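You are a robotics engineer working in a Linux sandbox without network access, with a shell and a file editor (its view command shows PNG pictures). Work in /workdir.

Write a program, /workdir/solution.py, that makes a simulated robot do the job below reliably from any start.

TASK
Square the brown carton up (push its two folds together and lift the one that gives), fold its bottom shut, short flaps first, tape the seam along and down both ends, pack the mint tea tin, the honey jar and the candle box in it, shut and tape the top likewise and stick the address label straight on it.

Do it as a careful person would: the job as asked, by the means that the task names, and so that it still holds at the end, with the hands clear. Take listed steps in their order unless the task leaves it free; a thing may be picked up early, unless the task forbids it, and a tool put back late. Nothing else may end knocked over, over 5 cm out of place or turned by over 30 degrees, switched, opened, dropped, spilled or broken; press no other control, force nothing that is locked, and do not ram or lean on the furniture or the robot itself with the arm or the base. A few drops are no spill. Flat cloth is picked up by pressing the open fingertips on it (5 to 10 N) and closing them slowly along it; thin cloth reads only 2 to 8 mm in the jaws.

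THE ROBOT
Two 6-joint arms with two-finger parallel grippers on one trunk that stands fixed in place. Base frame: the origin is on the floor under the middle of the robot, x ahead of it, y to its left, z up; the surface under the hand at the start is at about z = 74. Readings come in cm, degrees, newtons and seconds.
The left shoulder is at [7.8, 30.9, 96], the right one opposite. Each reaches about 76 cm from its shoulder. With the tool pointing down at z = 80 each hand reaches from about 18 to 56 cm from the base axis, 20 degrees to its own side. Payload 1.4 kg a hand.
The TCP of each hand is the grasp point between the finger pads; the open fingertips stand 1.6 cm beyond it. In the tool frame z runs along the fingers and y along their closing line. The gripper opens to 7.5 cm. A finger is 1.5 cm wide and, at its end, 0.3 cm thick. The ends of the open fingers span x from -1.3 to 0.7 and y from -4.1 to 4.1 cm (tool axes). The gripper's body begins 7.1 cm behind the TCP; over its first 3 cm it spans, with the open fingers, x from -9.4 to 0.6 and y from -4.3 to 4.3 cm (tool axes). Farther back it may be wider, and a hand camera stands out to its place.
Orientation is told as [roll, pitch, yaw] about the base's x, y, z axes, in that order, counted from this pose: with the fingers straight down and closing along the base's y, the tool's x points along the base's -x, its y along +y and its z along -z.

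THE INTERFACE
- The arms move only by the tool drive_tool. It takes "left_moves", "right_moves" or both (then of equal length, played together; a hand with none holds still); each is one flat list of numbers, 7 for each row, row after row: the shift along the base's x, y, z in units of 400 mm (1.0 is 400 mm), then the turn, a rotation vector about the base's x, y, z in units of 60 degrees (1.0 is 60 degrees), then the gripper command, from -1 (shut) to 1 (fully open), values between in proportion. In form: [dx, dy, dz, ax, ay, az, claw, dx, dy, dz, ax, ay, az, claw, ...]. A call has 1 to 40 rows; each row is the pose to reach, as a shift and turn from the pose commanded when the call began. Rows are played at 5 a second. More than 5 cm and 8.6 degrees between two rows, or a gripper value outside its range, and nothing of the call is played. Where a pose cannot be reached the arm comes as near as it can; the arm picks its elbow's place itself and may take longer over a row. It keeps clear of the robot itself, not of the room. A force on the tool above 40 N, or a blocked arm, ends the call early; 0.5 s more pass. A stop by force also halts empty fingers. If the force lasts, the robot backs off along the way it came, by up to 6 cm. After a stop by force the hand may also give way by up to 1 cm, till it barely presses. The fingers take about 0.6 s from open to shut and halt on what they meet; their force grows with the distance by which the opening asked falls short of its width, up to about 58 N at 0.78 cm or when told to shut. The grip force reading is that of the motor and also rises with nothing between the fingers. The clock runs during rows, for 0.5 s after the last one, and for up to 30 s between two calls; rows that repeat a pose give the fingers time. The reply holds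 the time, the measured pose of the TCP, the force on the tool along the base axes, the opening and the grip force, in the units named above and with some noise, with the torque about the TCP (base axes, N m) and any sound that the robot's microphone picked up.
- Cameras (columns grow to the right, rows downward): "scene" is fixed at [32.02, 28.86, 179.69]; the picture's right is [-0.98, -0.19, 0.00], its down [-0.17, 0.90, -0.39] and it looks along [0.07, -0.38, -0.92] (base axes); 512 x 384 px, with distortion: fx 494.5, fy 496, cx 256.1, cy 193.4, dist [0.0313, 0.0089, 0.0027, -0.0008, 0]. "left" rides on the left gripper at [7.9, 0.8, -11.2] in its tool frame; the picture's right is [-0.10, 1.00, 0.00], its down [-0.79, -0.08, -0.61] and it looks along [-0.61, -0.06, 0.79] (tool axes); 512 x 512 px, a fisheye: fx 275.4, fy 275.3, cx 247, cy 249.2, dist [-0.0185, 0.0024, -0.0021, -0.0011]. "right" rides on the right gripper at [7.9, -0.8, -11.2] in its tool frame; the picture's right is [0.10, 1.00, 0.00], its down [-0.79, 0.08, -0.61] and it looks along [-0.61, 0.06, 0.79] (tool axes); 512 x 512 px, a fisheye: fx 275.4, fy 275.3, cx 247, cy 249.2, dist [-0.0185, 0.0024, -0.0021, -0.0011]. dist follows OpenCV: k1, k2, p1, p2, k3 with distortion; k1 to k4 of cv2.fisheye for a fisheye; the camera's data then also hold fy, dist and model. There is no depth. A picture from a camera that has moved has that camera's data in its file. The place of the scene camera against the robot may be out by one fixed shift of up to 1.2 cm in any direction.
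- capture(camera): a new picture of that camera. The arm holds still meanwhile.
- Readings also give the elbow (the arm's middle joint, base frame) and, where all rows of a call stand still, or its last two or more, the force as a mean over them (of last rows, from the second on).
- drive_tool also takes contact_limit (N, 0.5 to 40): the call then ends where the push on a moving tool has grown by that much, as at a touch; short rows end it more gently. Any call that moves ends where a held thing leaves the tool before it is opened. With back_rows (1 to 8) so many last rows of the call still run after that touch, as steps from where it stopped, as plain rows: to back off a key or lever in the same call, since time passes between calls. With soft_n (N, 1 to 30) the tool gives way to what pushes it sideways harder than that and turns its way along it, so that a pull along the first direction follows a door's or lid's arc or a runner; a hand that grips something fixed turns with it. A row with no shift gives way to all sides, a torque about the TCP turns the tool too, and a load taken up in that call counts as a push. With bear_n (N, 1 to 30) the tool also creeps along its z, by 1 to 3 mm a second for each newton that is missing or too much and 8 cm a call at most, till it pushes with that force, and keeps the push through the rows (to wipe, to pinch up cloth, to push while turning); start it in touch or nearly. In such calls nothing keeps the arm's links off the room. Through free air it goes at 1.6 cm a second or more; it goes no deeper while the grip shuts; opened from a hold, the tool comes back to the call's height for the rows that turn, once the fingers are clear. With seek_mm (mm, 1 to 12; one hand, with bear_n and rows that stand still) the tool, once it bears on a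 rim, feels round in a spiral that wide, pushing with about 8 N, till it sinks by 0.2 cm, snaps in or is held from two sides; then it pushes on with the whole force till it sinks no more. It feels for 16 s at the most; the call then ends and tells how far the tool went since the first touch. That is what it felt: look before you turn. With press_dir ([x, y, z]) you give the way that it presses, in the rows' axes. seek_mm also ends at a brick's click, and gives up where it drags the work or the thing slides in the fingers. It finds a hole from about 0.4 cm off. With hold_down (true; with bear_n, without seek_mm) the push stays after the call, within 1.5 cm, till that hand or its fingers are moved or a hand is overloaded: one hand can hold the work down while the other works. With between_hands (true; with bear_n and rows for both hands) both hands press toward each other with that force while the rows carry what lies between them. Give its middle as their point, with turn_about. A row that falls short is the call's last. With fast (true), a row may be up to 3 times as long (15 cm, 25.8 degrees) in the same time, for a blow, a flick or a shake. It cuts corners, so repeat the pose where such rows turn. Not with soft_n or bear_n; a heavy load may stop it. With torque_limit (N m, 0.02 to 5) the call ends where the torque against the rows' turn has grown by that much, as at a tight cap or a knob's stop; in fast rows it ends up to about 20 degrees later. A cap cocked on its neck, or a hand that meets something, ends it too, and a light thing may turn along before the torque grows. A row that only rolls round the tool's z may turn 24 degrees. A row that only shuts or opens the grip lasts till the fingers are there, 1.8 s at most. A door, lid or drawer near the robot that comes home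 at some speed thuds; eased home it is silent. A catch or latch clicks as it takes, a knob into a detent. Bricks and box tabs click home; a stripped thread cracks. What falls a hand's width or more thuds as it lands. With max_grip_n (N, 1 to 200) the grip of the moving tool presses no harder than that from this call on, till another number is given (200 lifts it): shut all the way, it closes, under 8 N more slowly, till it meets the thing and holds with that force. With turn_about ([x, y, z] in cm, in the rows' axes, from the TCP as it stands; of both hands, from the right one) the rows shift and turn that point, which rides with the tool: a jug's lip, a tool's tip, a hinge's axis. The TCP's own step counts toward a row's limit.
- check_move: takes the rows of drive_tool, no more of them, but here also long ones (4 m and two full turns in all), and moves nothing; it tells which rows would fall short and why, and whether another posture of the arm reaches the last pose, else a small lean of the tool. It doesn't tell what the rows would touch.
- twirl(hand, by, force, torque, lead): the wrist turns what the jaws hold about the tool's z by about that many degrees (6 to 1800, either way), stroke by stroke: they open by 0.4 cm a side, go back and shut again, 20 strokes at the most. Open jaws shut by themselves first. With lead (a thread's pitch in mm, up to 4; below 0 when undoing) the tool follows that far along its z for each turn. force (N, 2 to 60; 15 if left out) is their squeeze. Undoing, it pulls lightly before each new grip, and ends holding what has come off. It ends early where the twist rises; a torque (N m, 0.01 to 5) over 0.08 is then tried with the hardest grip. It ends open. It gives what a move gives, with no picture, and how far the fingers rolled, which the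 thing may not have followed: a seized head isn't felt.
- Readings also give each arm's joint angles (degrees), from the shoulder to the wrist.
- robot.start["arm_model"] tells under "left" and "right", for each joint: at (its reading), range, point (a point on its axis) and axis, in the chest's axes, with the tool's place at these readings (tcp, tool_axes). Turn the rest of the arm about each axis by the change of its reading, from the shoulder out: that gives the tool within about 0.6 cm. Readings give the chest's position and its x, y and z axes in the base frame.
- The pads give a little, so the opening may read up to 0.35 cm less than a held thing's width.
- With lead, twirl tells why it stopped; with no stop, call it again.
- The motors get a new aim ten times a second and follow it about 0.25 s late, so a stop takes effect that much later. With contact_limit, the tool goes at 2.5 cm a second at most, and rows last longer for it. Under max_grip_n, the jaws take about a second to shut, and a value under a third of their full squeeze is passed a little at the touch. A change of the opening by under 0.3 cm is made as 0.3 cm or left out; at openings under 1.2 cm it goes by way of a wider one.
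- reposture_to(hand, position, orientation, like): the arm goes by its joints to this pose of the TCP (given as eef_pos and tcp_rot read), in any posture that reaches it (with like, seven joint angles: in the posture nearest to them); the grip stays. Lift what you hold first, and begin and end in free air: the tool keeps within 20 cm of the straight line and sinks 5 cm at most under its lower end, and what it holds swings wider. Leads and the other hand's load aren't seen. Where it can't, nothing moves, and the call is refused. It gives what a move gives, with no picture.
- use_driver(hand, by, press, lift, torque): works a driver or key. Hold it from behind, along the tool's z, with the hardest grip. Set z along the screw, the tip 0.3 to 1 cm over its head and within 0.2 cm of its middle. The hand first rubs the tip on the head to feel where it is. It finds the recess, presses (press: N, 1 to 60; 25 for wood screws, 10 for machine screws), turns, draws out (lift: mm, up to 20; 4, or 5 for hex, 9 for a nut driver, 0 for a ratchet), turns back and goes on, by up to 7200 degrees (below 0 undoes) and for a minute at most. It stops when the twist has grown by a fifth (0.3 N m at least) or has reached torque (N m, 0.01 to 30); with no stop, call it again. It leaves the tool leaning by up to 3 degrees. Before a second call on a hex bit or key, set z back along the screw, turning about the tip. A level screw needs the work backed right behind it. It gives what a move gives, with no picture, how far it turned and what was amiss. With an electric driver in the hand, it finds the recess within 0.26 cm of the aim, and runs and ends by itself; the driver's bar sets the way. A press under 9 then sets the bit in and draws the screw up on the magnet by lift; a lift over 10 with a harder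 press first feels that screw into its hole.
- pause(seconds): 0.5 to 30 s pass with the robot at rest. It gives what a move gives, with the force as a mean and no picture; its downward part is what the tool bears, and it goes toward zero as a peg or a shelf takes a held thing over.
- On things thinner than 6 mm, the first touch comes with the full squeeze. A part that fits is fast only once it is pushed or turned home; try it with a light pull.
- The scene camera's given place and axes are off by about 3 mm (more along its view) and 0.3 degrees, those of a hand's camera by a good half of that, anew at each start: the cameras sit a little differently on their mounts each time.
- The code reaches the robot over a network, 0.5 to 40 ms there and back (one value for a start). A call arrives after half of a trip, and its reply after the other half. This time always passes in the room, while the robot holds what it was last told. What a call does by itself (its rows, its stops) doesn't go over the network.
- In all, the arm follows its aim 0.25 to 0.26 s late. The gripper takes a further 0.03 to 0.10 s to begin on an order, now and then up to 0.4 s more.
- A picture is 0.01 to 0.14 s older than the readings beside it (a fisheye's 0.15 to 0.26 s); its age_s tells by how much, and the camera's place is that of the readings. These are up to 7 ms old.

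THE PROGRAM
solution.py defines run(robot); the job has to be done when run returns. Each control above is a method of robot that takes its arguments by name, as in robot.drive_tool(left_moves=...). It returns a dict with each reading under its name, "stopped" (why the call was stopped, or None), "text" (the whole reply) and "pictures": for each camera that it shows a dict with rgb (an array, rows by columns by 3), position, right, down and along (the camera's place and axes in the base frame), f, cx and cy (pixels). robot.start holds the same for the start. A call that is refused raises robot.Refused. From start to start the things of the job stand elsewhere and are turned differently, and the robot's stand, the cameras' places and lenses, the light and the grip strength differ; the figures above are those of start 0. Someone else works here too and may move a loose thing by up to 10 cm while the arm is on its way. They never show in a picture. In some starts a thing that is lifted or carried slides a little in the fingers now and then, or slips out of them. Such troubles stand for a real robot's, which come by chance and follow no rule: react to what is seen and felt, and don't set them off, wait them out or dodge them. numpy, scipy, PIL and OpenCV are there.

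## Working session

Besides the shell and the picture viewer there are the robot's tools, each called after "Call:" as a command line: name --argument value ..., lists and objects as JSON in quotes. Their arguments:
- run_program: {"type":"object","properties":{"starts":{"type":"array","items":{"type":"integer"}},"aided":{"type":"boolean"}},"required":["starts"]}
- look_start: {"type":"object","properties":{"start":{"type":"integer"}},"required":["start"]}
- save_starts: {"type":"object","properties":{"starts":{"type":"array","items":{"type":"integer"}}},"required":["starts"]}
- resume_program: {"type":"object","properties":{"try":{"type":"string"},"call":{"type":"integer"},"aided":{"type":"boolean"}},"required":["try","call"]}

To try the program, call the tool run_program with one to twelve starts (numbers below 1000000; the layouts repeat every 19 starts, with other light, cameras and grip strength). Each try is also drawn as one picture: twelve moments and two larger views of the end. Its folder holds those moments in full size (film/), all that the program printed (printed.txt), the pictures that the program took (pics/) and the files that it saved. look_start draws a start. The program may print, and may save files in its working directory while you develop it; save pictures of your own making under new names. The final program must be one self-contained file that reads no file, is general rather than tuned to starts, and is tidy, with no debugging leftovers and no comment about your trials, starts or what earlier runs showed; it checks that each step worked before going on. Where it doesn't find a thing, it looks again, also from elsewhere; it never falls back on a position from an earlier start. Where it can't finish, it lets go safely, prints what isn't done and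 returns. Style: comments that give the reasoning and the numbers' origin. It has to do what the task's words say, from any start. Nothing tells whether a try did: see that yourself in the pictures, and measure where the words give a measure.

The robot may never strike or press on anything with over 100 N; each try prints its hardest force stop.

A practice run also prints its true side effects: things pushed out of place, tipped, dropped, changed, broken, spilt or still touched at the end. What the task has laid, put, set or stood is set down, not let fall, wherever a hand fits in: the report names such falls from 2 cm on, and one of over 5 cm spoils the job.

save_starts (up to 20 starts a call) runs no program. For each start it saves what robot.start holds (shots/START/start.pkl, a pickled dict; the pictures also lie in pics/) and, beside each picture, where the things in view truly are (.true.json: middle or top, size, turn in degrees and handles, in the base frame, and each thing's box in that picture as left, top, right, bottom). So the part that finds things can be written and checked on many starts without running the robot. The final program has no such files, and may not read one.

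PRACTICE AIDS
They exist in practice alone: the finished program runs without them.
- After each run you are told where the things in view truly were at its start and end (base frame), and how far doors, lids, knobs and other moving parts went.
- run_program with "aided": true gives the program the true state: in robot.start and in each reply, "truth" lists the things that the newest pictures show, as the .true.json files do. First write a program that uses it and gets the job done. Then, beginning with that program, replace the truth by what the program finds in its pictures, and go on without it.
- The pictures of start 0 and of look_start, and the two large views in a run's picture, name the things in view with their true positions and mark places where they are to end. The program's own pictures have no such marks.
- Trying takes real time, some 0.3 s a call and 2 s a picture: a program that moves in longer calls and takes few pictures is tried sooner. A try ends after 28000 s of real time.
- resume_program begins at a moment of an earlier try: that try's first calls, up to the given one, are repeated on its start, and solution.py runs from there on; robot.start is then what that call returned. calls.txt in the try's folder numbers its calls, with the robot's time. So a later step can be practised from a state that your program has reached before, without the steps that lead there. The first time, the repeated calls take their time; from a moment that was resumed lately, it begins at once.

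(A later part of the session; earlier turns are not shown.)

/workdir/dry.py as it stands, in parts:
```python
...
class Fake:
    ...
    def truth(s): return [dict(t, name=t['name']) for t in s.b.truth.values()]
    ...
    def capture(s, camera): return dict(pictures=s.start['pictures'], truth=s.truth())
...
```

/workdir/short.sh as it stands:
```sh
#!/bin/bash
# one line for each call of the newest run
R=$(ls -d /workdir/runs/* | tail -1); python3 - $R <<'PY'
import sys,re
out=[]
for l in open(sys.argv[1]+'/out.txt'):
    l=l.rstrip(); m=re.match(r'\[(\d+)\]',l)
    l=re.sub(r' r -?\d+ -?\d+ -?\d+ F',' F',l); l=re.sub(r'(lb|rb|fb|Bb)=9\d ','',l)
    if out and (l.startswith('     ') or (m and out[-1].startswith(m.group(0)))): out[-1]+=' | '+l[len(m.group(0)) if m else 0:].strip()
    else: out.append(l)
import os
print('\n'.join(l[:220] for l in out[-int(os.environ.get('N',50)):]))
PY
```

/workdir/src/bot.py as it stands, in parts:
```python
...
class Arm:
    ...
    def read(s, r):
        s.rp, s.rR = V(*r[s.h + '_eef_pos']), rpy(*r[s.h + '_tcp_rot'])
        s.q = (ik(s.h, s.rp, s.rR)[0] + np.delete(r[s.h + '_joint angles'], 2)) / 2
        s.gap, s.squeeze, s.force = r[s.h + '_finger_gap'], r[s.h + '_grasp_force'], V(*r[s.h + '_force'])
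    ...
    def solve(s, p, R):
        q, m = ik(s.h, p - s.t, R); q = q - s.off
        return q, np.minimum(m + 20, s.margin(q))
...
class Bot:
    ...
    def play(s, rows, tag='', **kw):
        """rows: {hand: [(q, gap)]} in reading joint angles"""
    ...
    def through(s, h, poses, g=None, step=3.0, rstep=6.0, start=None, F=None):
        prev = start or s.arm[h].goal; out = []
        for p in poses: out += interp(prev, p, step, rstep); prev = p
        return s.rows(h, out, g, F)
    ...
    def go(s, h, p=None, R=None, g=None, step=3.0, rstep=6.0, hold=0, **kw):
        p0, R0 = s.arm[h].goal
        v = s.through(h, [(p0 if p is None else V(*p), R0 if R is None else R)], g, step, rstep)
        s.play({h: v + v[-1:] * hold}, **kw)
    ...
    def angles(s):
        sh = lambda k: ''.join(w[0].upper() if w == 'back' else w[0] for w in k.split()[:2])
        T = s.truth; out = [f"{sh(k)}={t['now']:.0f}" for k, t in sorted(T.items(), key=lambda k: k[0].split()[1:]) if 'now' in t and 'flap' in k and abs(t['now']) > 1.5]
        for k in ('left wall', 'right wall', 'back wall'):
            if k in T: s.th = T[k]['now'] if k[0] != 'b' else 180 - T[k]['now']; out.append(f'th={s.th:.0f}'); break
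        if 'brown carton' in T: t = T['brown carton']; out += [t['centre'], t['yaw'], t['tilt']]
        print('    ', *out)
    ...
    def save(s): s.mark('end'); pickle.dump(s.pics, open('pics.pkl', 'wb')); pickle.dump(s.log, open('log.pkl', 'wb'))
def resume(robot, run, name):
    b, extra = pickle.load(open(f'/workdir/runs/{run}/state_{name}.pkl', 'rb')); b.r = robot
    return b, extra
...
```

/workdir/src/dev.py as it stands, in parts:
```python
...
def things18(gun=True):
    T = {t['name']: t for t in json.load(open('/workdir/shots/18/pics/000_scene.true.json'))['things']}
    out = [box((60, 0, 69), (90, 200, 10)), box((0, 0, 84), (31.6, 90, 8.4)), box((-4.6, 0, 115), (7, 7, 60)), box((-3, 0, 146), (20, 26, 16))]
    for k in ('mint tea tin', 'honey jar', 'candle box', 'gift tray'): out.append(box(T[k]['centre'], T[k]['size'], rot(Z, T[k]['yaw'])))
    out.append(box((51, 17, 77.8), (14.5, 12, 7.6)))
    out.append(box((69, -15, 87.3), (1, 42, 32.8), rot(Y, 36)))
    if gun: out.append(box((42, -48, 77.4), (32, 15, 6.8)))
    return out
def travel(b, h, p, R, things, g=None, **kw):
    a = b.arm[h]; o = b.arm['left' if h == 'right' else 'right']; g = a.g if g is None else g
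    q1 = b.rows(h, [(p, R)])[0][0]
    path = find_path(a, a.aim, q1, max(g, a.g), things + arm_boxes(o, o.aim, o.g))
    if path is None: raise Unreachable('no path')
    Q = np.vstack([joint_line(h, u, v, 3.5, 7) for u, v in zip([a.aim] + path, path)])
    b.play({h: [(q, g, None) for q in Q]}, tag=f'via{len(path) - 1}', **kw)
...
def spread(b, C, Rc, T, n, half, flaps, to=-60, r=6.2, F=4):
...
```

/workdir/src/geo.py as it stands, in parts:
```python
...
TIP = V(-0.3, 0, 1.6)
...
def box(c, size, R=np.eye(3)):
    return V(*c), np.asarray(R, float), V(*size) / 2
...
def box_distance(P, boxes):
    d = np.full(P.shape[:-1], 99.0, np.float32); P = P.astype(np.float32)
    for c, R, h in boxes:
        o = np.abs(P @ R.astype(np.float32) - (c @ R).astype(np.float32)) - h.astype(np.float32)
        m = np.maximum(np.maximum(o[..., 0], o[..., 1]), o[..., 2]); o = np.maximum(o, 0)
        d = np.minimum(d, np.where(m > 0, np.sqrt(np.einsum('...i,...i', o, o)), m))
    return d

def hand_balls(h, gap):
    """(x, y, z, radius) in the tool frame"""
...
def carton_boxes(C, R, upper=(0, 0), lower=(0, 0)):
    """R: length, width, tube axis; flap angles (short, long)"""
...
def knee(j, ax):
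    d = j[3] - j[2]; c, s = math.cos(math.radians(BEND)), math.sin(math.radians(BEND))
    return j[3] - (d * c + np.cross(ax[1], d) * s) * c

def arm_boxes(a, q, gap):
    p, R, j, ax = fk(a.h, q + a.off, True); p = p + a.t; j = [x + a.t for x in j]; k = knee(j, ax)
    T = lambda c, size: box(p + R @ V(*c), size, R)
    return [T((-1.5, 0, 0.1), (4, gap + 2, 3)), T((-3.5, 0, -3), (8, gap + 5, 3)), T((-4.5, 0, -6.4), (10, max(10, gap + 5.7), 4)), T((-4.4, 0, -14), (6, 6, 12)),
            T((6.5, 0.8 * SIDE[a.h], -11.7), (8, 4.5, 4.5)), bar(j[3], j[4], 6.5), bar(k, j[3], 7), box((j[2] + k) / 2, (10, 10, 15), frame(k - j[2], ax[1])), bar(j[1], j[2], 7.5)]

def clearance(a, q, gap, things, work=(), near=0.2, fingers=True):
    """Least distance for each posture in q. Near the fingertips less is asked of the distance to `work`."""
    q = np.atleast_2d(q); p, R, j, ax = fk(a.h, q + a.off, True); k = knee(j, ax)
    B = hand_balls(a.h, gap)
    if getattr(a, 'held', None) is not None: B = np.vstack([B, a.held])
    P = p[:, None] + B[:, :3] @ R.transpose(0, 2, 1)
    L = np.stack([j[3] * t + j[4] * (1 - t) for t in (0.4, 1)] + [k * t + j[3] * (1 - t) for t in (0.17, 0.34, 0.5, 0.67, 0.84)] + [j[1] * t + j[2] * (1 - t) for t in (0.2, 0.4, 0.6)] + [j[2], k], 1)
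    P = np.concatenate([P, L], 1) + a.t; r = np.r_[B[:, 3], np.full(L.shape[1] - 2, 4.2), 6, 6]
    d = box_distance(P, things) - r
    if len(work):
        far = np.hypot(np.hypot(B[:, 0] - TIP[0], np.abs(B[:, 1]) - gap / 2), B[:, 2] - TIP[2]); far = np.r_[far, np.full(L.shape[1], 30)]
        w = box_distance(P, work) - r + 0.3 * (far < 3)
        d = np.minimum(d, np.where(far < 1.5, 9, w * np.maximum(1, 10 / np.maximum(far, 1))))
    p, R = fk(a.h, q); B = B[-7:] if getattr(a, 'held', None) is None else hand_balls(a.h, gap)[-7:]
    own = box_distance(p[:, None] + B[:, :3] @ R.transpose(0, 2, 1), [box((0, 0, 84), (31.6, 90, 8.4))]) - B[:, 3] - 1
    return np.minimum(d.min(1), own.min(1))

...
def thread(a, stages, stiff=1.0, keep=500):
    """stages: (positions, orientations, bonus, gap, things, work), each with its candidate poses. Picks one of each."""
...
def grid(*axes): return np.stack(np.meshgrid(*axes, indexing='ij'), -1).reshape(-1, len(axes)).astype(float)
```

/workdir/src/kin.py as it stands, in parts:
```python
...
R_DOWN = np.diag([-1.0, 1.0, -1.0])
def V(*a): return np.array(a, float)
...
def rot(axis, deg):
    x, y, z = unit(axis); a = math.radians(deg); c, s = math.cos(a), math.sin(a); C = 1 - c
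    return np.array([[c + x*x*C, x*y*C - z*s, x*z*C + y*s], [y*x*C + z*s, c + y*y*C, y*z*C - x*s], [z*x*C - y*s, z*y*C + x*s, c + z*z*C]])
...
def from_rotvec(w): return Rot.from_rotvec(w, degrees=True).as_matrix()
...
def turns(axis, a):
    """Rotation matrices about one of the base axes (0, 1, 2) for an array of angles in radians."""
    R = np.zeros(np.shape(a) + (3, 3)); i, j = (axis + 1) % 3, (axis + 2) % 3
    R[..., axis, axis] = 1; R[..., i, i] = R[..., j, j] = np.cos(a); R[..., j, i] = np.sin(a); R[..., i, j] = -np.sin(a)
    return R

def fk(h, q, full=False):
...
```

```bash
cd /workdir && python3 - <<'EOF'
s=open('src/geo.py').read()
s=s.replace('''def arm_boxes(a, q, gap):
    p, R, j, ax = fk(a.h, q + a.off, True); p = p + a.t; j = [x + a.t for x in j]; k = knee(j, ax)
''','''class Read(tuple): pass
def arm_boxes(a, q, gap):
    return link_boxes(a, q + a.off, a.t, gap) + [Read(x) for x in link_boxes(a, q, 0, gap)]
def link_boxes(a, q, t, gap):
    p, R, j, ax = fk(a.h, q, True); p = p + t; j = [x + t for x in j]; k = knee(j, ax)
''')
i=s.index('def clearance'); k=s.index('GRID = ')
s=s[:i]+'''def arm_points(h, q, B):
    p, R, j, ax = fk(h, q, True); k = knee(j, ax)
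    L = np.stack([j[3] * t + j[4] * (1 - t) for t in (0.4, 1)] + [k * t + j[3] * (1 - t) for t in (0.17, 0.34, 0.5, 0.67, 0.84)] + [j[1] * t + j[2] * (1 - t) for t in (0.2, 0.4, 0.6)] + [j[2], k], 1)
    return np.concatenate([p[:, None] + B[:, :3] @ R.transpose(0, 2, 1), L], 1), np.r_[B[:, 3], np.full(L.shape[1] - 2, 4.2), 6, 6]

def clearance(a, q, gap, things, work=(), near=0.2, fingers=True):
    """Least distance for each posture in q. Near the fingertips less is asked of the distance to `work`."""
    q = np.atleast_2d(q); B = B0 = hand_balls(a.h, gap)
    if getattr(a, 'held', None) is not None: B = np.vstack([B, a.held])
    P, r = arm_points(a.h, q + a.off, B); P = P + a.t
    d = box_distance(P, [x for x in things if not isinstance(x, Read)]) - r
    if len(work):
        far = np.hypot(np.hypot(B[:, 0] - TIP[0], np.abs(B[:, 1]) - gap / 2), B[:, 2] - TIP[2]); far = np.r_[far, np.full(12, 30)]
        w = box_distance(P, work) - r + 0.3 * (far < 3)
        d = np.minimum(d, np.where(far < 1.5, 9, w * np.maximum(1, 10 / np.maximum(far, 1))))
    P, r = arm_points(a.h, q, B0)
    own = box_distance(P, [x for x in things if isinstance(x, Read)]) - r - 1
    body = box_distance(P[:, :-5], [box((0, 0, 84), (31.6, 90, 8.4))]) - r[:-5] - 0.5
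    return np.minimum(np.minimum(d.min(1), own.min(1)), body.min(1))

'''+s[k:]
open('src/geo.py','w').write(s)
EOF
cat > src/exp.py <<'EOF'
from dev import *
def run(robot):
    b, e = resume(robot, '066_start18', 'end')
    try:
        T = things18(False) + [box((41.9, -50.5, 77), (32, 15, 6), rot(Z, 46))]
        C, Rc = V(38, -13.6, 79), rot(Z, -70); ex, ey = Rc[:, 0], Rc[:, 1]
        spread(b, C, Rc, T, {'left': -ey, 'right': ey}, 7.7, (0, 0), F=5)
        b.capture('scene'); b.angles()
        spread(b, C, Rc, T, {'left': ex, 'right': -ex}, 11.2, (0, -36), F=3)
        W = carton_boxes(C, Rc, (-36, -36), (90, 90))
        travel(b, 'right', V(25, -42, 100), R_DOWN, T + W); travel(b, 'left', V(28, 25, 98), R_DOWN, T + W, g=7.5)
        b.capture('scene'); b.angles()
    finally: b.save()
EOF
time python3 dry.py
```

```text
  pair left [ 0.35 -0.54 -0.77] [ 0.51 -0.39 -0.77] [-0.75  0.33 -0.57] margin 39 clear 1.6
  pair right [ 0.11  0.33 -0.94] [-0.14  0.1  -0.98] [-0.72  0.68  0.16] margin 20 clear 1.3
  pair left [ 0.46  0.2  -0.87] [ 0.33  0.37 -0.87] [-0.49  0.87 -0.05] margin 9 clear 2.0
  pair right [-0.14  0.1  -0.98] [ 0.05 -0.17 -0.98] [-0.71 -0.71  0.03] margin 13 clear 1.9
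MARK end call 232
DRY OK

real	0m3.777s
user	0m6.034s
sys	0m0.208s
```

Call:
resume_program --try "066_start18" --call 212 --aided true

```text
start 18: the program ran to its end; ended at 521 s after 20 calls; force stops 0; side effects: none; picture: runs/071_start18/film.png
truly, at the start (base frame, cm): brown carton middle [40.7, -8.1, 74.2], turned -85.0 degrees; mint tea tin middle [31.5, 24.4, 78.0], turned -90.0 degrees; brown carton inside top [36.5, -8.5, 81.8], turned -85.0 degrees; honey jar middle [31.5, 17.0, 77.8], turned -90.0 degrees; candle box middle [31.5, 9.6, 77.1], turned 0.0 degrees; address label middle [49.4, 17.0, 81.5], turned -90.0 degrees; brown carton front bottom flap middle [32.1, -8.8, 74.2], turned to 0.0 degrees (shut 90.0, open 0.0); brown carton left bottom flap middle [32.2, -5.3, 74.8], turned to 0.0 degrees (shut 90.0, open 0.0); brown carton left wall middle [40.4, -4.6, 74.8], turned to 2.0 degrees (shut 90.0, open 0.0); brown carton back bottom flap middle [33.3, -23.8, 75.1], turned to 0.0 degrees (shut 90.0, open 0.0); brown carton back wall middle [41.9, -23.1, 75.1], turned to 178.0 degrees (shut 90.0, open 0.0); brown carton left top flap middle [48.7, -4.0, 74.8], turned to 0.0 degrees (shut 90.0, open 0.0); brown carton front top flap middle [49.3, -7.4, 74.2], turned to 0.0 degrees (shut 90.0, open 0.0); brown carton back top flap middle [50.5, -22.4, 75.1], turned to 0.0 degrees (shut 90.0, open 0.0); gift tray middle [31.5, 17.0, 74.7], turned -90.0 degrees; leaflet middle [69.0, -15.0, 87.3], turned -90.0 degrees
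truly, at the end (base frame, cm): brown carton middle [44.9, -10.2, 79.0], turned -69.0 degrees; mint tea tin middle [31.5, 24.4, 78.0], turned -90.0 degrees; brown carton inside top [37.7, -12.8, 74.8], turned -69.0 degrees; honey jar middle [31.5, 17.0, 77.8], turned -90.0 degrees; candle box middle [31.5, 9.6, 77.1], turned 0.0 degrees; address label middle [49.4, 17.0, 81.5], turned -90.0 degrees; gift tray middle [31.5, 17.0, 74.7], turned -90.0 degrees; brown carton right top flap middle [42.5, -25.3, 86.7], turned to -29.3 degrees (shut 90.0, open 0.0); brown carton back top flap middle [28.9, -16.8, 87.1], turned to -31.0 degrees (shut 90.0, open 0.0); brown carton left top flap middle [33.1, -1.0, 86.7], turned to -29.5 degrees (shut 90.0, open 0.0); red tape gun middle [41.9, -50.5, 76.9], turned 46.0 degrees; brown carton right wall middle [41.7, -23.6, 79.0], turned to 87.5 degrees (shut 90.0, open 0.0); label feeder middle [52.0, 17.0, 77.7], turned -90.0 degrees; brown carton back wall middle [30.7, -16.2, 79.0], turned to 92.5 degrees (shut 90.0, open 0.0); brown carton left wall middle [33.9, -2.7, 79.0], turned to 87.5 degrees (shut 90.0, open 0.0); brown carton right bottom flap middle [40.3, -20.1, 74.7], turned to 92.0 degrees (shut 90.0, open 0.0)
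truly, parts that move: brown carton front bottom flap turns from 90 (shut) to 0 (open) degrees: 0 at the start, 0 to 90.3 on the way, 90.3 at the end; brown carton left bottom flap turns from 90 (shut) to 0 (open) degrees: 0 at the start, 0 to 95.7 on the way, 95.7 at the end; brown carton left wall turns from 90 (shut) to 0 (open) degrees: 2 at the start, 2 to 87.5 on the way, 87.5 at the end; brown carton back bottom flap turns from 90 (shut) to 0 (open) degrees: 0 at the start, 0 to 90.4 on the way, 90.3 at the end; brown carton back wall turns from 90 (shut) to 0 (open) degrees: 178 at the start, 92.5 to 178 on the way, 92.5 at the end; brown carton left top flap turns from 90 (shut) to 0 (open) degrees: 0 at the start, -54.4 to 1.3 on the way, -29.5 at the end; brown carton front top flap turns from 90 (shut) to 0 (open) degrees: 0 at the start, -59 to 0.2 on the way, -32.1 at the end; brown carton back top flap turns from 90 (shut) to 0 (open) degrees: 0 at the start, -56.7 to 1.1 on the way, -31 at the end
wall 59
```

```bash
cd /workdir && ./short.sh
```

```text
  pair left [ 0.35 -0.54 -0.77] [ 0.51 -0.39 -0.77] [-0.75  0.33 -0.57] margin 39 clear 1.6
  pair right [ 0.11  0.33 -0.94] [-0.14  0.1  -0.98] [-0.72  0.68  0.16] margin 20 clear 1.3
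[213] via1 r 32.7 -15.7 94.5 e -0.8 -0.3 -0.3 F -1 -1 2
[214] via1 l 42.1 -10.9 94.0 e -0.5 0.4 -0.7 F 1 -0 1
[215]  l 43.4 -10.5 91.0 e -0.0 -0.0 -0.0 F -5 5 -1 | r 31.6 -16.0 91.5 e 0.2 0.1 0.2 F -4 -2 -1 | th=88 [45.2, -10.9, 79.0] -70.0 90
[216]  l 45.7 -9.6 90.9 e -0.1 0.2 -0.0 F -10 4 0 | r 29.3 -16.7 91.4 e 0.1 0.2 0.1 F 7 1 4 | ft=-12 Bt=-14 th=88 [45.5, -11.0, 79.0] -71.0 90
[217]  l 47.9 -8.8 89.7 e -0.6 -0.2 0.2 F -11 4 5 | r 27.2 -17.5 90.3 e 0.4 0.3 0.2 F 6 2 6 | ft=-31 Bt=-35 th=88 [45.5, -11.0, 79.0] -71.0 90
[218]  l 49.2 -8.3 88.3 e -0.3 -0.2 -0.2 F -4 -2 6 | r 25.9 -18.0 88.9 e 0.2 0.1 0.0 F 6 1 4 | ft=-59 Bt=-57 th=88 [45.5, -11.0, 79.0] -71.0 90
[219]  l 46.9 -9.2 90.4 e 0.1 0.1 -0.4 F 6 -5 -1 | r 28.2 -17.1 91.0 e 0.2 -0.0 0.1 F -4 -2 -2 | ft=-32 Bt=-31 th=88 [45.6, -11.1, 79.0] -71.0 90
[220]  l 45.8 -8.4 95.9 e 0.4 -0.6 1.0 F 0 1 -1 | r 28.5 -17.3 97.0 e 0.7 0.2 0.3 F -0 1 -1 | Bt=-31 ft=-32 th=88 [45.6, -11.1, 79.0] -71.0 90 | Bt=-31 ft=-32 th=88 [45.6, -11.1, 79.0] -71.0 90
  pair left [ 0.46  0.2  -0.87] [ 0.33  0.37 -0.87] [-0.49  0.87 -0.05] margin 9 clear 2.0
  pair right [-0.14  0.1  -0.98] [ 0.05 -0.17 -0.98] [-0.71 -0.71  0.03] margin 13 clear 1.9
[222] via1 r 41.0 -22.2 94.6 e 0.3 0.3 -0.1 F -6 -3 -2
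[223] via1 l 34.1 -5.5 94.4 e -0.3 -0.4 -0.4 F -3 7 -2
[224]  l 33.8 -4.1 91.4 e 0.1 -0.2 -0.3 F -0 -1 -1 | r 41.3 -23.3 91.5 e -0.1 0.1 -0.1 F 6 2 1 | Bt=-31 ft=-32 th=88 [45.4, -10.7, 79.0] -71.0 90
[225]  l 33.0 -1.7 91.3 e 0.2 -0.4 -0.2 F 4 -10 1 | r 42.1 -25.5 91.4 e -0.3 0.7 -0.2 F 1 7 0 | lt=-13 rt=-14 Bt=-31 ft=-32 th=88 [44.9, -9.9, 79.0] -69.0 90
[226]  l 32.2 0.4 90.2 e 0.5 -1.3 -0.3 F 2 -2 3 | r 42.8 -27.7 90.3 e -0.0 0.8 -0.2 F -2 4 4 | lt=-29 rt=-36 Bt=-31 ft=-32 th=88 [44.9, -9.9, 79.0] -69.0 90
[227]  l 31.7 1.4 88.7 e 0.4 -1.2 -0.5 F 2 -2 3 | r 43.3 -28.9 88.8 e 0.2 0.9 -0.1 F -1 4 4 | lt=-54 rt=-54 Bt=-31 ft=-32 th=88 [44.9, -9.9, 79.0] -69.0 90
[228]  l 32.6 -0.6 90.9 e 0.4 -0.4 -0.1 F 0 -2 -2 | r 42.5 -26.7 91.0 e -0.1 0.1 -0.0 F -0 -1 -2 | lt=-30 rt=-32 ft=-32 Bt=-31 th=88 [44.9, -10.1, 79.0] -69.0 90
[229]  l 32.1 -1.0 96.8 e 0.4 -0.7 -0.1 F -2 5 -1 | r 42.4 -26.3 96.9 e 0.7 0.2 0.3 F 1 -2 -0 | lt=-30 rt=-29 Bt=-31 ft=-32 th=88 [44.9, -10.2, 79.0] -69.0 90
[230] via0 r 25.0 -42.0 100.0 e -0.1 0.0 0.1 F 3 -0 2
[231] via0 l 28.0 25.0 98.0 e -0.0 0.1 0.1 F 3 -1 2 | rt=-29 Bt=-31 lt=-30 th=88 [44.9, -10.2, 79.0] -69.0 90
MARK end call 232
```

```bash
cd /workdir && cat >> src/dev.py <<'EOF'

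GOODS = {'mint tea tin': V(5, 5, 6.8), 'honey jar': V(5, 5, 6.4), 'candle box': V(9, 4.6, 5)}
FLOOR = 74.75
def pack_options(a, name, P0, yaw0, C, Rc, slot, turn, things, others, n=12000, keep=500):
    """Random grasps and set-downs; slot: (u, v) ranges; turn: yaw of the item in the carton."""
    rng = np.random.default_rng(0); size = GOODS[name]; U = lambda lo, hi: rng.uniform(lo, hi, n); rad = np.radians
    quarter = lambda: {'honey jar': U(0, 360), 'mint tea tin': 90 * rng.integers(0, 4, n), 'candle box': 180 * rng.integers(0, 2, n)}[name]
    lean = U(-45, 45); G = turns(2, rad(quarter())) @ turns(1, rad(lean)) @ R_DOWN
    deep = U(1.3, 2.0); along = U(-1, 1) * (size[0] - 5) * 0.35
    g = np.stack([along, 0 * along, size[2] - deep], -1) - G @ TIP
    R0 = rot(Z, yaw0); base0 = P0 - Z * size[2] / 2
    tilt, az = U(0, 1) * 16, U(0, 2 * np.pi)
    R1 = turns(2, az) @ turns(0, rad(tilt)) @ turns(2, -az) @ Rc @ turns(2, rad(quarter() + turn))
    u, v = U(*slot[0]), U(*slot[1]); base1 = C + np.stack([u, v, FLOOR - C[2] + 2.3 * np.sin(rad(tilt))], -1) @ Rc.T
    p0, p1 = base0 + g @ R0.T, base1 + np.einsum('nij,nj->ni', R1, g)
    (q0, m0), (q1, m1), (q2, m2) = a.solve(p0, R0 @ G), a.solve(p1, R1 @ G), a.solve(p1 + Z * 4, R1 @ G)
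    m = np.minimum(np.minimum(m0, m1), m2); loss = np.maximum(2 - m / 4, 0) ** 2 + (tilt / 12) ** 2 + (lean / 50) ** 2 + (2 - deep)
    i = np.flatnonzero(m > 1)[:keep * 3]
    if not len(i): return None
    gap = size[1] + 1.0
    c = clearance(a, q1[i], gap, things + others); k = np.argsort(loss[i] + 9 * np.maximum(1.5 - c, 0) ** 2)[:60]; i, c = i[k], c[k]
    c = np.minimum(c, clearance(a, q2[i], gap, things + others))
    tot = loss[i] + 9 * np.maximum(1.5 - c, 0) ** 2; k = tot.argmin(); j = i[k]
    return dict(loss=tot[k], c=c[k], m=m[j], tilt=tilt[j], lean=lean[j], deep=deep[j], u=u[j], v=v[j], p0=p0[j], R0=R0 @ G[j], p1=p1[j], R1=R1[j] @ G[j], g=g[j], G=G[j], item=R1[j], n=(m > 1).sum())
EOF
cat > t.py <<'EOF'
import sys; sys.path.insert(0,'src')
from dev import *
b,e=resume(None,'071_start18','end'); a=b.arm['left']; a.off=np.zeros(6); a.t=np.zeros(3)
items={'mint tea tin':(V(31.5,24.4,78),-90),'honey jar':(V(31.5,17,77.8),-90),'candle box':(V(31.5,9.6,77.1),0)}
ARR={'Y+':[((-7.6,-6.5),(2.9,3.6),0),((-7.6,-6.5),(-3.6,-2.9),0),((-0.5,1.8),(-2,2),90)],
'Y-':[((-7.6,-6.5),(-3.6,-2.9),0),((-7.6,-6.5),(2.9,3.6),0),((-0.5,1.8),(-2,2),90)],
'X+':[((-7.6,-6.5),(3.3,4.2),0),((-0.8,0.8),(3.3,4.2),0),((-5,-0.5),(-3.5,-2),0)],
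'X-':[((-7.6,-6.5),(-4.2,-3.3),0),((-0.8,0.8),(-4.2,-3.3),0),((-5,-0.5),(2,3.5),0)],
'L':[((-7.7,-7.4),(2.9,3.6),0),((-7.7,-7.4),(-3.6,-2.9),0),((-0.1,0.1),(-2,2),0)],
'W':[((-1,0.8),(2.9,3.6),0),((-1,0.8),(-3.6,-2.9),0),((-7.7,-6.5),(-2,2),90)],
'R':[((-7.7,-6),(-3,3),0),((0,1),(-3,3),0),((5,6),(-3,3),0)]}
for cx,cy,yaw in ((38,-13,-70),(38,-18,-70),(36,-18,-55),(38,-18,-90)):
  for sp in (-30,-42):
    C,Rc=V(cx,cy,79),rot(Z,yaw); W=carton_boxes(C,Rc,(sp,sp),(90,90)); print(cx,cy,yaw,sp)
    for k,arr in ARR.items():
        others=[]; out=[]
        for (name,(P,y)),(su,sv,t) in zip(items.items(),arr):
            o=pack_options(a,name,P,y,C,Rc,(su,sv),t,W,others)
            if o is None: out.append('none'); continue
            out.append('c%.1f m%2.0f t%2.0f l%3.0f'%(o['c'],o['m'],o['tilt'],o['lean']))
            others.append(box(C+Rc@V(o['u'],o['v'],FLOOR-79+GOODS[name][2]/2),GOODS[name],Rc@rot(Z,t)))
        print('  ',k.ljust(2),' | '.join(out))
EOF
time python3 t.py
```

```text
38 -13 -70 -30
   Y+ c1.5 m14 t12 l  5 | c0.8 m 9 t13 l -5 | c0.2 m 3 t 8 l-20
   Y- c1.4 m18 t10 l -2 | c0.5 m 4 t 8 l  4 | c0.2 m 3 t 8 l-20
   X+ c1.3 m25 t12 l -1 | c0.8 m 9 t15 l -1 | c-0.3 m40 t10 l-16
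   X- c1.5 m 7 t12 l -4 | c0.6 m 4 t11 l-11 | c-0.0 m34 t10 l-31
   L  c1.7 m 7 t12 l  3 | c0.3 m 7 t14 l-23 | c0.7 m 9 t11 l-15
   W  c1.7 m10 t 9 l  8 | c1.5 m14 t10 l  5 | c-0.4 m18 t 5 l-12
   R  c1.6 m16 t 1 l -2 | c1.2 m 5 t 1 l-20 | c1.0 m16 t 4 l-33
38 -13 -70 -42
   Y+ c1.3 m18 t 9 l -7 | c0.8 m 9 t13 l -5 | c0.2 m14 t 7 l-26
   Y- c1.4 m18 t10 l -2 | c0.8 m 3 t13 l -5 | c0.2 m12 t 8 l-24
   X+ c1.6 m14 t15 l  1 | c1.2 m23 t14 l-18 | c-0.3 m21 t15 l  1
   X- c1.5 m 7 t12 l -4 | c0.8 m 9 t 9 l-15 | c-0.2 m 5 t11 l-18
   L  c1.7 m 7 t12 l  3 | c0.3 m 7 t14 l-23 | c1.5 m 9 t11 l-15
   W  c1.4 m11 t 8 l -1 | c1.4 m11 t 9 l  0 | c-0.2 m18 t 5 l-12
   R  c1.6 m16 t 1 l -2 | c1.5 m 7 t 3 l-19 | c1.2 m23 t 7 l-36
38 -18 -70 -30
   Y+ c1.3 m21 t14 l -5 | c-0.0 m 6 t10 l-24 | c-0.1 m 4 t14 l-29
   Y- c1.0 m25 t 9 l-15 | c0.4 m 8 t14 l-28 | c-0.1 m 4 t14 l-29
   X+ c1.1 m26 t14 l -4 | c-0.3 m12 t10 l-21 | c-0.3 m16 t10 l -9
   X- c0.9 m26 t 9 l-15 | c-0.0 m 5 t 8 l-16 | c-0.3 m14 t 9 l-26
   L  c1.3 m 9 t12 l -5 | c-0.2 m20 t 2 l-15 | c-0.5 m37 t 8 l-27
   W  c1.6 m10 t13 l  8 | c1.0 m11 t16 l  2 | c-0.6 m13 t12 l  7
   R  c1.4 m18 t 7 l -8 | c-0.1 m20 t 8 l-41 | c0.3 m 7 t11 l-30
38 -18 -70 -42
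   Y+ c1.3 m13 t 9 l -7 | c0.0 m 4 t 5 l-13 | c-0.3 m11 t16 l-22
   Y- c1.0 m25 t 9 l-15 | c0.3 m 8 t14 l-28 | c-0.3 m 3 t13 l-38
   X+ c1.3 m11 t15 l -4 | c0.0 m10 t15 l-13 | c-0.4 m26 t16 l-11
   X- c1.0 m14 t11 l-15 | c0.2 m11 t10 l-18 | c-0.4 m18 t10 l-24
   L  c1.3 m16 t 9 l -7 | c-0.1 m20 t 2 l-15 | c0.0 m27 t 1 l-41
   W  c1.6 m10 t13 l  8 | c1.4 m 6 t15 l  6 | c-0.7 m22 t 8 l  1
   R  c1.5 m19 t 4 l-12 | c0.7 m 7 t14 l-26 | c0.3 m 7 t11 l-30
36 -18 -55 -30
   Y+ c1.4 m11 t11 l -6 | c0.1 m21 t13 l-24 | c-0.3 m 9 t14 l-20
   Y- c0.9 m14 t 6 l -9 | c0.3 m 7 t14 l-29 | c-0.4 m10 t15 l -3
   X+ c1.0 m11 t12 l -1 | c-0.2 m10 t14 l-37 | c-0.5 m22 t10 l-16
   X- c1.0 m 6 t14 l-12 | c0.0 m21 t13 l-33 | c-0.4 m17 t 1 l-18
   L  c1.4 m12 t11 l -6 | c-0.2 m 8 t 4 l-11 | c-0.6 m31 t 4 l-36
   W  c1.5 m 9 t11 l -6 | c1.4 m13 t14 l  7 | c-0.7 m 5 t 2 l-18
   R  c1.4 m14 t 2 l -9 | c0.4 m 7 t 6 l-20 | c0.8 m 2 t 7 l-36
36 -18 -55 -42
   Y+ c1.4 m11 t11 l -6 | c0.1 m21 t13 l-24 | c-0.0 m 9 t16 l  0
   Y- c1.3 m29 t 9 l-15 | c0.4 m 7 t14 l-29 | c-0.1 m 9 t16 l  0
   X+ c1.3 m23 t15 l -8 | c0.3 m10 t14 l-37 | c-0.4 m31 t 8 l-17
   X- c1.0 m25 t14 l-14 | c0.5 m 7 t10 l-18 | c-0.4 m33 t 5 l-20
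   L  c1.4 m12 t11 l -6 | c-0.0 m 3 t15 l-26 | c0.0 m29 t 3 l-40
   W  c1.6 m 9 t11 l -6 | c1.7 m13 t14 l  7 | c-0.6 m28 t14 l  7
   R  c1.5 m16 t 6 l -5 | c1.1 m 7 t 6 l-20 | c0.8 m 2 t 7 l-36
38 -18 -90 -30
   Y+ c1.2 m 8 t 8 l-10 | c0.1 m 4 t 5 l-13 | c0.1 m13 t 8 l-29
   Y- c1.0 m 9 t 8 l-11 | c-0.1 m16 t12 l-20 | c0.1 m13 t 8 l-29
   X+ c1.4 m 6 t15 l -4 | c-0.4 m17 t 6 l-31 | c-0.2 m15 t10 l-31
   X- c0.7 m10 t11 l-15 | c0.3 m 2 t13 l-39 | c-0.3 m25 t 7 l-23
   L  c1.2 m11 t 8 l-10 | c-0.1 m11 t 2 l-11 | c-0.5 m30 t 7 l-42
   W  c-0.1 m 2 t14 l-13 | c1.1 m 3 t16 l  2 | c-0.6 m17 t14 l-18
   R  c1.6 m 9 t 7 l -8 | c0.2 m21 t12 l-39 | c0.4 m 5 t 9 l-43
38 -18 -90 -42
   Y+ c1.7 m16 t14 l -4 | c0.4 m 7 t10 l-25 | c0.2 m10 t 6 l-35
   Y- c1.1 m20 t 9 l-15 | c0.5 m16 t12 l-20 | c0.2 m10 t 6 l-35
   X+ c1.6 m15 t14 l -4 | c0.3 m 9 t15 l-24 | c-0.2 m28 t16 l-11
   X- c0.7 m10 t11 l-15 | c0.1 m 3 t 1 l-29 | c-0.4 m14 t 6 l-29
   L  c1.3 m 5 t 9 l -8 | c0.4 m 6 t12 l-18 | c0.0 m33 t11 l-37
   W  c0.3 m 2 t14 l-13 | c1.3 m10 t12 l -6 | c-0.4 m25 t11 l-27
   R  c1.7 m 7 t 8 l -4 | c0.4 m 5 t10 l-21 | c0.6 m 5 t 9 l-43
real	0m10.919s
user	0m10.504s
sys	0m0.551s
```

```bash
cd /workdir && cat > t.py <<'EOF'
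import sys; sys.path.insert(0,'src')
from dev import *
b,e=resume(None,'071_start18','end'); a=b.arm['right']; a.off=np.zeros(6); a.t=np.zeros(3)
items={'mint tea tin':(V(31.5,-3,78),-90),'honey jar':(V(31.5,-3,77.8),-90),'candle box':(V(31.5,-3,77.1),0)}
ARR={'Y+':[((-7.6,-6.5),(2.9,3.6),0),((-7.6,-6.5),(-3.6,-2.9),0),((-0.5,1.8),(-2,2),90)],
'Y-':[((-7.6,-6.5),(-3.6,-2.9),0),((-7.6,-6.5),(2.9,3.6),0),((-0.5,1.8),(-2,2),90)],
'X+':[((-7.6,-6.5),(3.3,4.2),0),((-0.8,0.8),(3.3,4.2),0),((-5,-0.5),(-3.5,-2),0)],
'L':[((-7.7,-7.4),(2.9,3.6),0),((-7.7,-7.4),(-3.6,-2.9),0),((-0.1,0.1),(-2,2),0)],
'Lr':[((7.4,7.7),(2.9,3.6),0),((7.4,7.7),(-3.6,-2.9),0),((-0.1,0.1),(-2,2),0)],
'W':[((-1,0.8),(2.9,3.6),0),((-1,0.8),(-3.6,-2.9),0),((-7.7,-6.5),(-2,2),90)],
'R':[((-7.7,-6),(-3,3),0),((0,1),(-3,3),0),((5,6),(-3,3),0)]}
for cx,cy,yaw in ((38,-18,-70),(38,-18,-90)):
  for sp in (0,-30):
    C,Rc=V(cx,cy,79),rot(Z,yaw); W=carton_boxes(C,Rc,(sp,sp),(90,90)); print(cx,cy,yaw,sp)
    for k,arr in ARR.items():
        others=[]; out=[]
        for (name,(P,y)),(su,sv,t) in zip(items.items(),arr):
            o=min([pack_options(a,name,P,y+d,C,Rc,(su,sv),t,W,others) for d in (0,90)],key=lambda o:o['loss'])
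            if o is None: out.append('none'); continue
            out.append('c%.1f m%2.0f t%2.0f l%3.0f'%(o['c'],o['m'],o['tilt'],o['lean']))
            others.append(box(C+Rc@V(o['u'],o['v'],FLOOR-79+GOODS[name][2]/2),GOODS[name],Rc@rot(Z,t)))
        print('  ',k.ljust(2),' | '.join(out))
EOF
time python3 t.py
```

```text
38 -18 -70 0
   Y+ c1.1 m22 t12 l  3 | c0.7 m11 t15 l 16 | c0.6 m37 t10 l-14
   Y- c1.4 m20 t15 l 13 | c-0.2 m42 t10 l-25 | c0.5 m36 t 7 l-31
   X+ c1.0 m22 t16 l  6 | c0.6 m36 t14 l  0 | c-0.2 m15 t10 l-16
   L  c1.1 m21 t12 l  3 | c0.4 m11 t15 l 16 | c1.5 m36 t 2 l  6
   Lr c1.5 m23 t15 l  7 | c0.3 m22 t14 l  6 | c1.4 m30 t 4 l 12
   W  c1.5 m32 t16 l  6 | c1.0 m36 t 4 l  1 | c-0.5 m45 t12 l -4
   R  c1.4 m25 t 3 l  6 | c1.2 m27 t 7 l  8 | c0.7 m10 t 8 l-34
38 -18 -70 -30
   Y+ c1.5 m22 t11 l  4 | c0.8 m41 t10 l -2 | c0.5 m29 t 8 l 12
   Y- c1.6 m33 t12 l  5 | c0.2 m31 t16 l-13 | c0.5 m29 t 8 l 12
   X+ c1.2 m22 t12 l  3 | c1.5 m45 t16 l-13 | c-0.3 m34 t 6 l-16
   L  c1.5 m22 t11 l  4 | c0.7 m44 t12 l -6 | c2.0 m31 t 1 l -1
   Lr c1.4 m23 t11 l  0 | c0.8 m28 t15 l  6 | c1.4 m32 t 3 l -6
   W  c1.5 m33 t11 l  4 | c1.2 m30 t11 l  8 | c-0.6 m48 t 4 l -5
   R  c1.9 m25 t 3 l  6 | c1.7 m34 t 1 l -9 | c1.2 m29 t 0 l-28
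38 -18 -90 0
   Y+ c1.3 m 6 t16 l 16 | c0.6 m39 t12 l  6 | c0.6 m37 t10 l-14
   Y- c1.4 m10 t15 l  8 | c-0.2 m33 t12 l-44 | c0.6 m37 t 7 l-31
   X+ c1.0 m 4 t15 l  1 | c0.6 m11 t15 l -1 | c-0.2 m15 t11 l -3
   L  c1.3 m 6 t16 l 16 | c0.4 m33 t12 l  6 | c1.4 m16 t 2 l  9
   Lr c1.5 m32 t15 l  5 | c0.2 m36 t15 l-34 | c1.4 m34 t 1 l  6
   W  c1.4 m32 t15 l  5 | c0.9 m36 t 4 l  1 | c-0.4 m47 t13 l-34
   R  c1.4 m12 t 3 l 16 | c1.1 m13 t 6 l  5 | c0.7 m33 t14 l-11
38 -18 -90 -30
   Y+ c1.4 m 7 t13 l 15 | c1.1 m41 t10 l -2 | c0.6 m20 t12 l 21
   Y- c1.6 m33 t12 l  5 | c0.0 m45 t14 l-30 | c0.3 m25 t 1 l 12
   X+ c1.3 m47 t16 l-23 | c1.4 m30 t16 l-13 | c-0.1 m44 t 8 l-13
   L  c1.4 m 6 t13 l 15 | c0.5 m34 t14 l  3 | c2.0 m11 t 1 l -1
   Lr c1.5 m38 t11 l  0 | c0.6 m28 t15 l  6 | c1.6 m41 t 3 l -6
   W  c1.4 m 8 t 9 l -7 | c1.3 m29 t13 l  4 | c-0.4 m33 t13 l  7
   R  c1.5 m12 t 3 l 16 | c1.7 m14 t 1 l -9 | c1.2 m 6 t 0 l-28
real	0m13.928s
user	0m13.363s
sys	0m0.727s
```

```bash
cd /workdir && cat >> src/dev.py <<'EOF'

def search(cost, lo, hi, n=3000, rounds=4, seed=0):
    """Random search that narrows round the best few."""
    rng = np.random.default_rng(seed); lo, hi = V(*lo), V(*hi); x = rng.uniform(lo, hi, (n, len(lo))); f = cost(x)
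    for i in range(rounds):
        k = np.argsort(f)[:max(2, 24 >> i)]; x, f = x[k], f[k]
        y = np.clip(x[rng.integers(len(x), size=240)] + rng.normal(0, 1, (240, len(lo))) * np.minimum(hi - lo, 90) * 0.12 * 0.65 ** i, lo, hi)
        x, f = np.vstack([x, y]), np.r_[f, cost(y)]
    return x[f.argmin()], f.min()
def pack_plan(a, name, P0, yaw0, C, Rc, slot, things, work, turn=0):
    size = GOODS[name]; step = {'honey jar': 1, 'mint tea tin': 90, 'candle box': 180}[name]; gap = size[1] + 1.0; rad = np.radians
    def poses(x):
        j0, j1, lean, deep, along, tu, tv, u, v = x.T
        G = turns(2, rad(np.round(j0 / step) * step)) @ turns(1, rad(lean)) @ R_DOWN
        g = np.stack([along, 0 * along, size[2] - deep], -1) - G @ TIP
        R0 = rot(Z, yaw0); R1 = Rc @ turns(0, rad(tu)) @ turns(1, rad(tv)) @ turns(2, rad(np.round(j1 / step) * step + turn))
        base = C + np.stack([u, v, FLOOR - C[2] + size[1] / 2 * np.sin(rad(abs(tu))) + size[0] / 2 * np.sin(rad(abs(tv)))], -1) @ Rc.T
        return (P0 - Z * size[2] / 2 + g @ R0.T, R0 @ G), (base + np.einsum('nij,nj->ni', R1, g), R1 @ G), G, g
    info = {}
    def cost(x):
        (p0, R0), (p1, R1), _, _ = poses(x); S = [a.solve(p, R) for p, R in ((p0, R0), (p0 + Z * 6, R0), (p1, R1), (p1 + Z * 3, R1))]
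        m = np.min([s[1] for s in S], 0); f = np.maximum(2 - m / 4, 0) ** 2 + (x[:, 5] ** 2 + x[:, 6] ** 2) / 150 + (x[:, 2] / 50) ** 2 + (2.2 - x[:, 3]) + (x[:, 4] / 2) ** 2
        i = np.argsort(f)[:400]; i = i[m[i] > 1]; out = f + 999
        if len(i):
            c = np.min([clearance(a, S[k][0][i], gap, w) for k, w in ((0, things), (2, work), (3, work))], 0); out[i] = f[i] + 9 * np.maximum(1.5 - c, 0) ** 2; info.update(c=c[0], m=m[0])
        return out
    e = (size[0] - 5) * 0.5
    x, f = search(cost, (-180, -180, -45, 1.3, -e, -15, -15, slot[0][0], slot[1][0]), (180, 180, 45, 2.2, e, 15, 15, slot[0][1], slot[1][1]), 8000, 6); cost(x[None])
    print('  pack', name, x.round(1), 'loss %.1f c %.1f m %.0f' % (f, info['c'], info['m']))
    (p0, R0), (p1, R1), G, g = poses(x[None])
    pts = grid([-1, 1], [-1, 1], [0, 0.5, 1]) * (size - V(2, 2, 2)) * V(.5, .5, 1) + Z
    return dict(pick=(p0[0], R0[0]), place=(p1[0], R1[0]), gap=gap, held=np.c_[(pts - g[0]) @ G[0], np.full(len(pts), 1.15)], up=G[0].T @ Z,
                box=box(C + Rc @ V(x[7], x[8], FLOOR - C[2] + size[2] / 2), size, Rc @ rot(Z, turn)))
def descent(a, o, work):
    """poses from high above the carton down to the set-down"""
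    p, R = o['place']; rng = np.random.default_rng(0); st = []; a.held = o['held']
    for z in (3, 6, 9, 12, 15, 18):
        k = (z - 3) / 15; n = 1 if z == 3 else 500; s = rng.random((n, 1))
        Rs = from_rotvec(rng.normal(0, 1, (n, 3)) * s * 30 * k ** 0.7) @ R; P = p + Z * z + rng.normal(0, 1, (n, 3)) * s * V(4, 4, 0) * k ** 0.7
        tilt = np.degrees(np.arccos(np.clip((Rs @ o['up'])[:, 2], -1, 1)))
        st.append((P, Rs, -(tilt / 25) ** 2, o['gap'], work, ()))
    ks, m, c, loss = thread(a, st, 6, 250); a.held = None
    print('  descent m %.0f c %.1f' % (m, c), [int(np.degrees(np.arccos((s[1][k] @ o['up'])[2]))) for s, k in zip(st, ks)])
    return [(s[0][k], s[1][k]) for s, k in zip(st, ks)][::-1]
def pack(b, name, P0, yaw0, C, Rc, slot, T, W):
    h = 'left'; a = b.arm[h]; o = pack_plan(a, name, P0, yaw0, C, Rc, slot, T, W); D = descent(a, o, W); p, R = o['pick']; gap = o['gap']
    travel(b, h, p + Z * 4, R, T + W + [box(P0, GOODS[name], rot(Z, yaw0))], g=min(7.5, gap + 0.8)); b.go(h, p, R, step=0.8, hold=2)
    b.go(h, g=0, hold=6, max_grip_n=20); b.go(h, p + Z * 6, R, step=1.5); a.held = o['held']; a.g = 0; a.load = (2, V(0, 0, 3))
    show = lambda: print('     ', b.truth.get(name), a.gap)
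    g0 = a.gap; travel(b, h, *D[0], T + W, g=0); show()
    b.play({h: b.through(h, D[1:], step=1.2, rstep=4)}); show()
    b.go(h, *o['place'], step=0.5, hold=2); show(); a.held = a.load = None
    b.go(h, g=gap, hold=4); show(); b.capture(h)
    b.play({h: b.through(h, D[::-1], step=1.5, rstep=5)}); show(); b.angles()
    return o['box']
EOF
cat > src/exp.py <<'EOF'
from dev import *
def run(robot):
    b, e = resume(robot, '071_start18', 'end')
    try:
        T = things18(False) + [box((41.9, -50.5, 77), (32, 15, 6), rot(Z, 46))]
        C, Rc = V(37.7, -12.8, 79), rot(Z, -69); W = carton_boxes(C, Rc, (-30, -31), (90, 90))
        for name, P, yaw, slot in (('mint tea tin', V(31.5, 24.4, 78), -90, ((-7.6, -7), (2.5, 4))), ('honey jar', V(31.5, 17, 77.8), -90, ((-7.5, -3), (-4, -3))), ('candle box', V(31.5, 9.6, 77.1), 0, ((0.3, 0.6), (1, 3)))):
            T = [t for t in T if np.linalg.norm(t[0] - P) > 1]
            W.append(pack(b, name, P, yaw, C, Rc, slot, T, W))
        travel(b, 'left', V(28, 25, 98), R_DOWN, T + W, g=7.5)
        b.capture('scene'); b.angles()
    finally: b.save()
EOF
time python3 dry.py
```

```text
  pack mint tea tin [-156.3  141.7   -1.5    2.2    0.     8.1    0.2   -7.6    2.5] loss 0.5 c 1.5 m 20
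  descent m 13 c 0.8 [8, 8, 8, 10, 10, 15]
  pack honey jar [11.8 87.5 -2.   1.5  0.   3.4  2.3 -3.8 -3.6] loss 0.8 c 1.5 m 15
  descent m 11 c 0.9 [4, 3, 6, 12, 14, 15]
  pack candle box [ 11.6 -83.5 -19.    2.2   1.2   9.    4.4   0.5   1.5] loss 1.2 c 1.5 m 7
  descent m 7 c -0.2 [9, 5, 9, 9, 8, 12]
MARK end call 264
DRY OK

real	0m1.240s
user	0m1.324s
sys	0m0.056s
```

```bash
cd /workdir && python3 - <<'EOF'
s=open('src/dev.py').read()
s=s.replace('''(p0, R0), (p1, R1), _, _ = poses(x); S =''','''(p0, R0), (p1, R1), G, g = poses(x); S =''')
s=s.replace('''out[i] = f[i] + 9 * np.maximum(1.5 - c, 0) ** 2; info''','''shell = grid([-1, 0, 1], [-1, 0, 1], [0.3, 0.6, 1]) * size * V(.5, .5, 1) * (V(.8, .8, 1) if step == 1 else 1)
            c = np.minimum(c, 0.5 + box_distance(p1[i, None] + (shell - g[i, None]) @ G[i] @ R1[i].transpose(0, 2, 1), work).min(1))
            out[i] = f[i] + 9 * np.maximum(1.5 - c, 0) ** 2; info''').replace("(3, work))], 0); shell","(3, work))], 0); shell")
open('src/dev.py','w').write(s)
EOF
time python3 dry.py
```

```text
  pack mint tea tin [-146.7  144.9   -2.3    2.2    0.     8.     1.    -7.6    2.5] loss 0.5 c 1.5 m 20
  descent m 12 c 0.8 [8, 7, 8, 9, 10, 14]
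  pack honey jar [18.1 84.4 -2.4  1.5  0.   3.   0.8 -3.1 -3.7] loss 0.8 c 1.5 m 17
  descent m 12 c 0.8 [3, 7, 8, 12, 13, 16]
  pack candle box [ -3.4 -15.7 -18.3   2.2   1.9  12.4   2.5   0.5   3. ] loss 2.6 c 1.3 m 8
  descent m 8 c 1.0 [12, 7, 8, 9, 12, 16]
MARK end call 264
DRY OK

real	0m1.203s
user	0m1.356s
sys	0m0.044s
```

Call:
resume_program --try "071_start18" --call 232 --aided true

```text
start 18: the program ran to its end; ended at 603 s after 32 calls; force stops 0; side effects: none; picture: runs/072_start18/film.png
truly, at the start (base frame, cm): brown carton middle [40.7, -8.1, 74.2], turned -85.0 degrees; mint tea tin middle [31.5, 24.4, 78.0], turned -90.0 degrees; brown carton inside top [36.5, -8.5, 81.8], turned -85.0 degrees; honey jar middle [31.5, 17.0, 77.8], turned -90.0 degrees; candle box middle [31.5, 9.6, 77.1], turned 0.0 degrees; address label middle [49.4, 17.0, 81.5], turned -90.0 degrees; brown carton front bottom flap middle [32.1, -8.8, 74.2], turned to 0.0 degrees (shut 90.0, open 0.0); brown carton left bottom flap middle [32.2, -5.3, 74.8], turned to 0.0 degrees (shut 90.0, open 0.0); brown carton left wall middle [40.4, -4.6, 74.8], turned to 2.0 degrees (shut 90.0, open 0.0); brown carton back bottom flap middle [33.3, -23.8, 75.1], turned to 0.0 degrees (shut 90.0, open 0.0); brown carton back wall middle [41.9, -23.1, 75.1], turned to 178.0 degrees (shut 90.0, open 0.0); brown carton left top flap middle [48.7, -4.0, 74.8], turned to 0.0 degrees (shut 90.0, open 0.0); brown carton front top flap middle [49.3, -7.4, 74.2], turned to 0.0 degrees (shut 90.0, open 0.0); brown carton back top flap middle [50.5, -22.4, 75.1], turned to 0.0 degrees (shut 90.0, open 0.0); gift tray middle [31.5, 17.0, 74.7], turned -90.0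 degrees; leaflet middle [69.0, -15.0, 87.3], turned -90.0 degrees
truly, at the end (base frame, cm): brown carton middle [44.9, -10.2, 79.0], turned -69.0 degrees; mint tea tin middle [37.1, -4.5, 78.1], turned 111.0 degrees; brown carton inside top [37.7, -12.8, 74.8], turned -69.0 degrees; honey jar middle [33.1, -11.1, 77.9], turned 14.0 degrees; candle box middle [40.5, -11.8, 77.2], turned -72.0 degrees; address label middle [49.4, 17.0, 81.5], turned -90.0 degrees; gift tray middle [31.5, 17.0, 74.7], turned -90.0 degrees; brown carton right top flap middle [42.5, -25.3, 86.7], turned to -29.3 degrees (shut 90.0, open 0.0); brown carton back top flap middle [28.9, -16.8, 87.1], turned to -31.0 degrees (shut 90.0, open 0.0); brown carton left top flap middle [33.1, -1.0, 86.7], turned to -29.5 degrees (shut 90.0, open 0.0); red tape gun middle [41.9, -50.5, 76.9], turned 46.0 degrees; brown carton right wall middle [41.7, -23.6, 79.0], turned to 87.5 degrees (shut 90.0, open 0.0); label feeder middle [52.0, 17.0, 77.7], turned -90.0 degrees; brown carton back wall middle [30.7, -16.2, 79.0], turned to 92.5 degrees (shut 90.0, open 0.0); brown carton left wall middle [33.9, -2.7, 79.0], turned to 87.5 degrees (shut 90.0, open 0.0); brown carton right bottom flap middle [40.3, -20.1, 74.6], turned to 90.0 degrees (shut 90.0, open 0.0)
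truly, parts that move: brown carton front bottom flap turns from 90 (shut) to 0 (open) degrees: 0 at the start, 0 to 90.3 on the way, 90.3 at the end; brown carton left bottom flap turns from 90 (shut) to 0 (open) degrees: 0 at the start, 0 to 95.7 on the way, 90 at the end; brown carton left wall turns from 90 (shut) to 0 (open) degrees: 2 at the start, 2 to 87.5 on the way, 87.5 at the end; brown carton back bottom flap turns from 90 (shut) to 0 (open) degrees: 0 at the start, 0 to 90.4 on the way, 90.3 at the end; brown carton back wall turns from 90 (shut) to 0 (open) degrees: 178 at the start, 92.5 to 178 on the way, 92.5 at the end; brown carton left top flap turns from 90 (shut) to 0 (open) degrees: 0 at the start, -54.4 to 1.3 on the way, -29.5 at the end; brown carton front top flap turns from 90 (shut) to 0 (open) degrees: 0 at the start, -59 to 0.2 on the way, -32.1 at the end; brown carton back top flap turns from 90 (shut) to 0 (open) degrees: 0 at the start, -56.7 to 1.1 on the way, -31 at the end
wall 83
```

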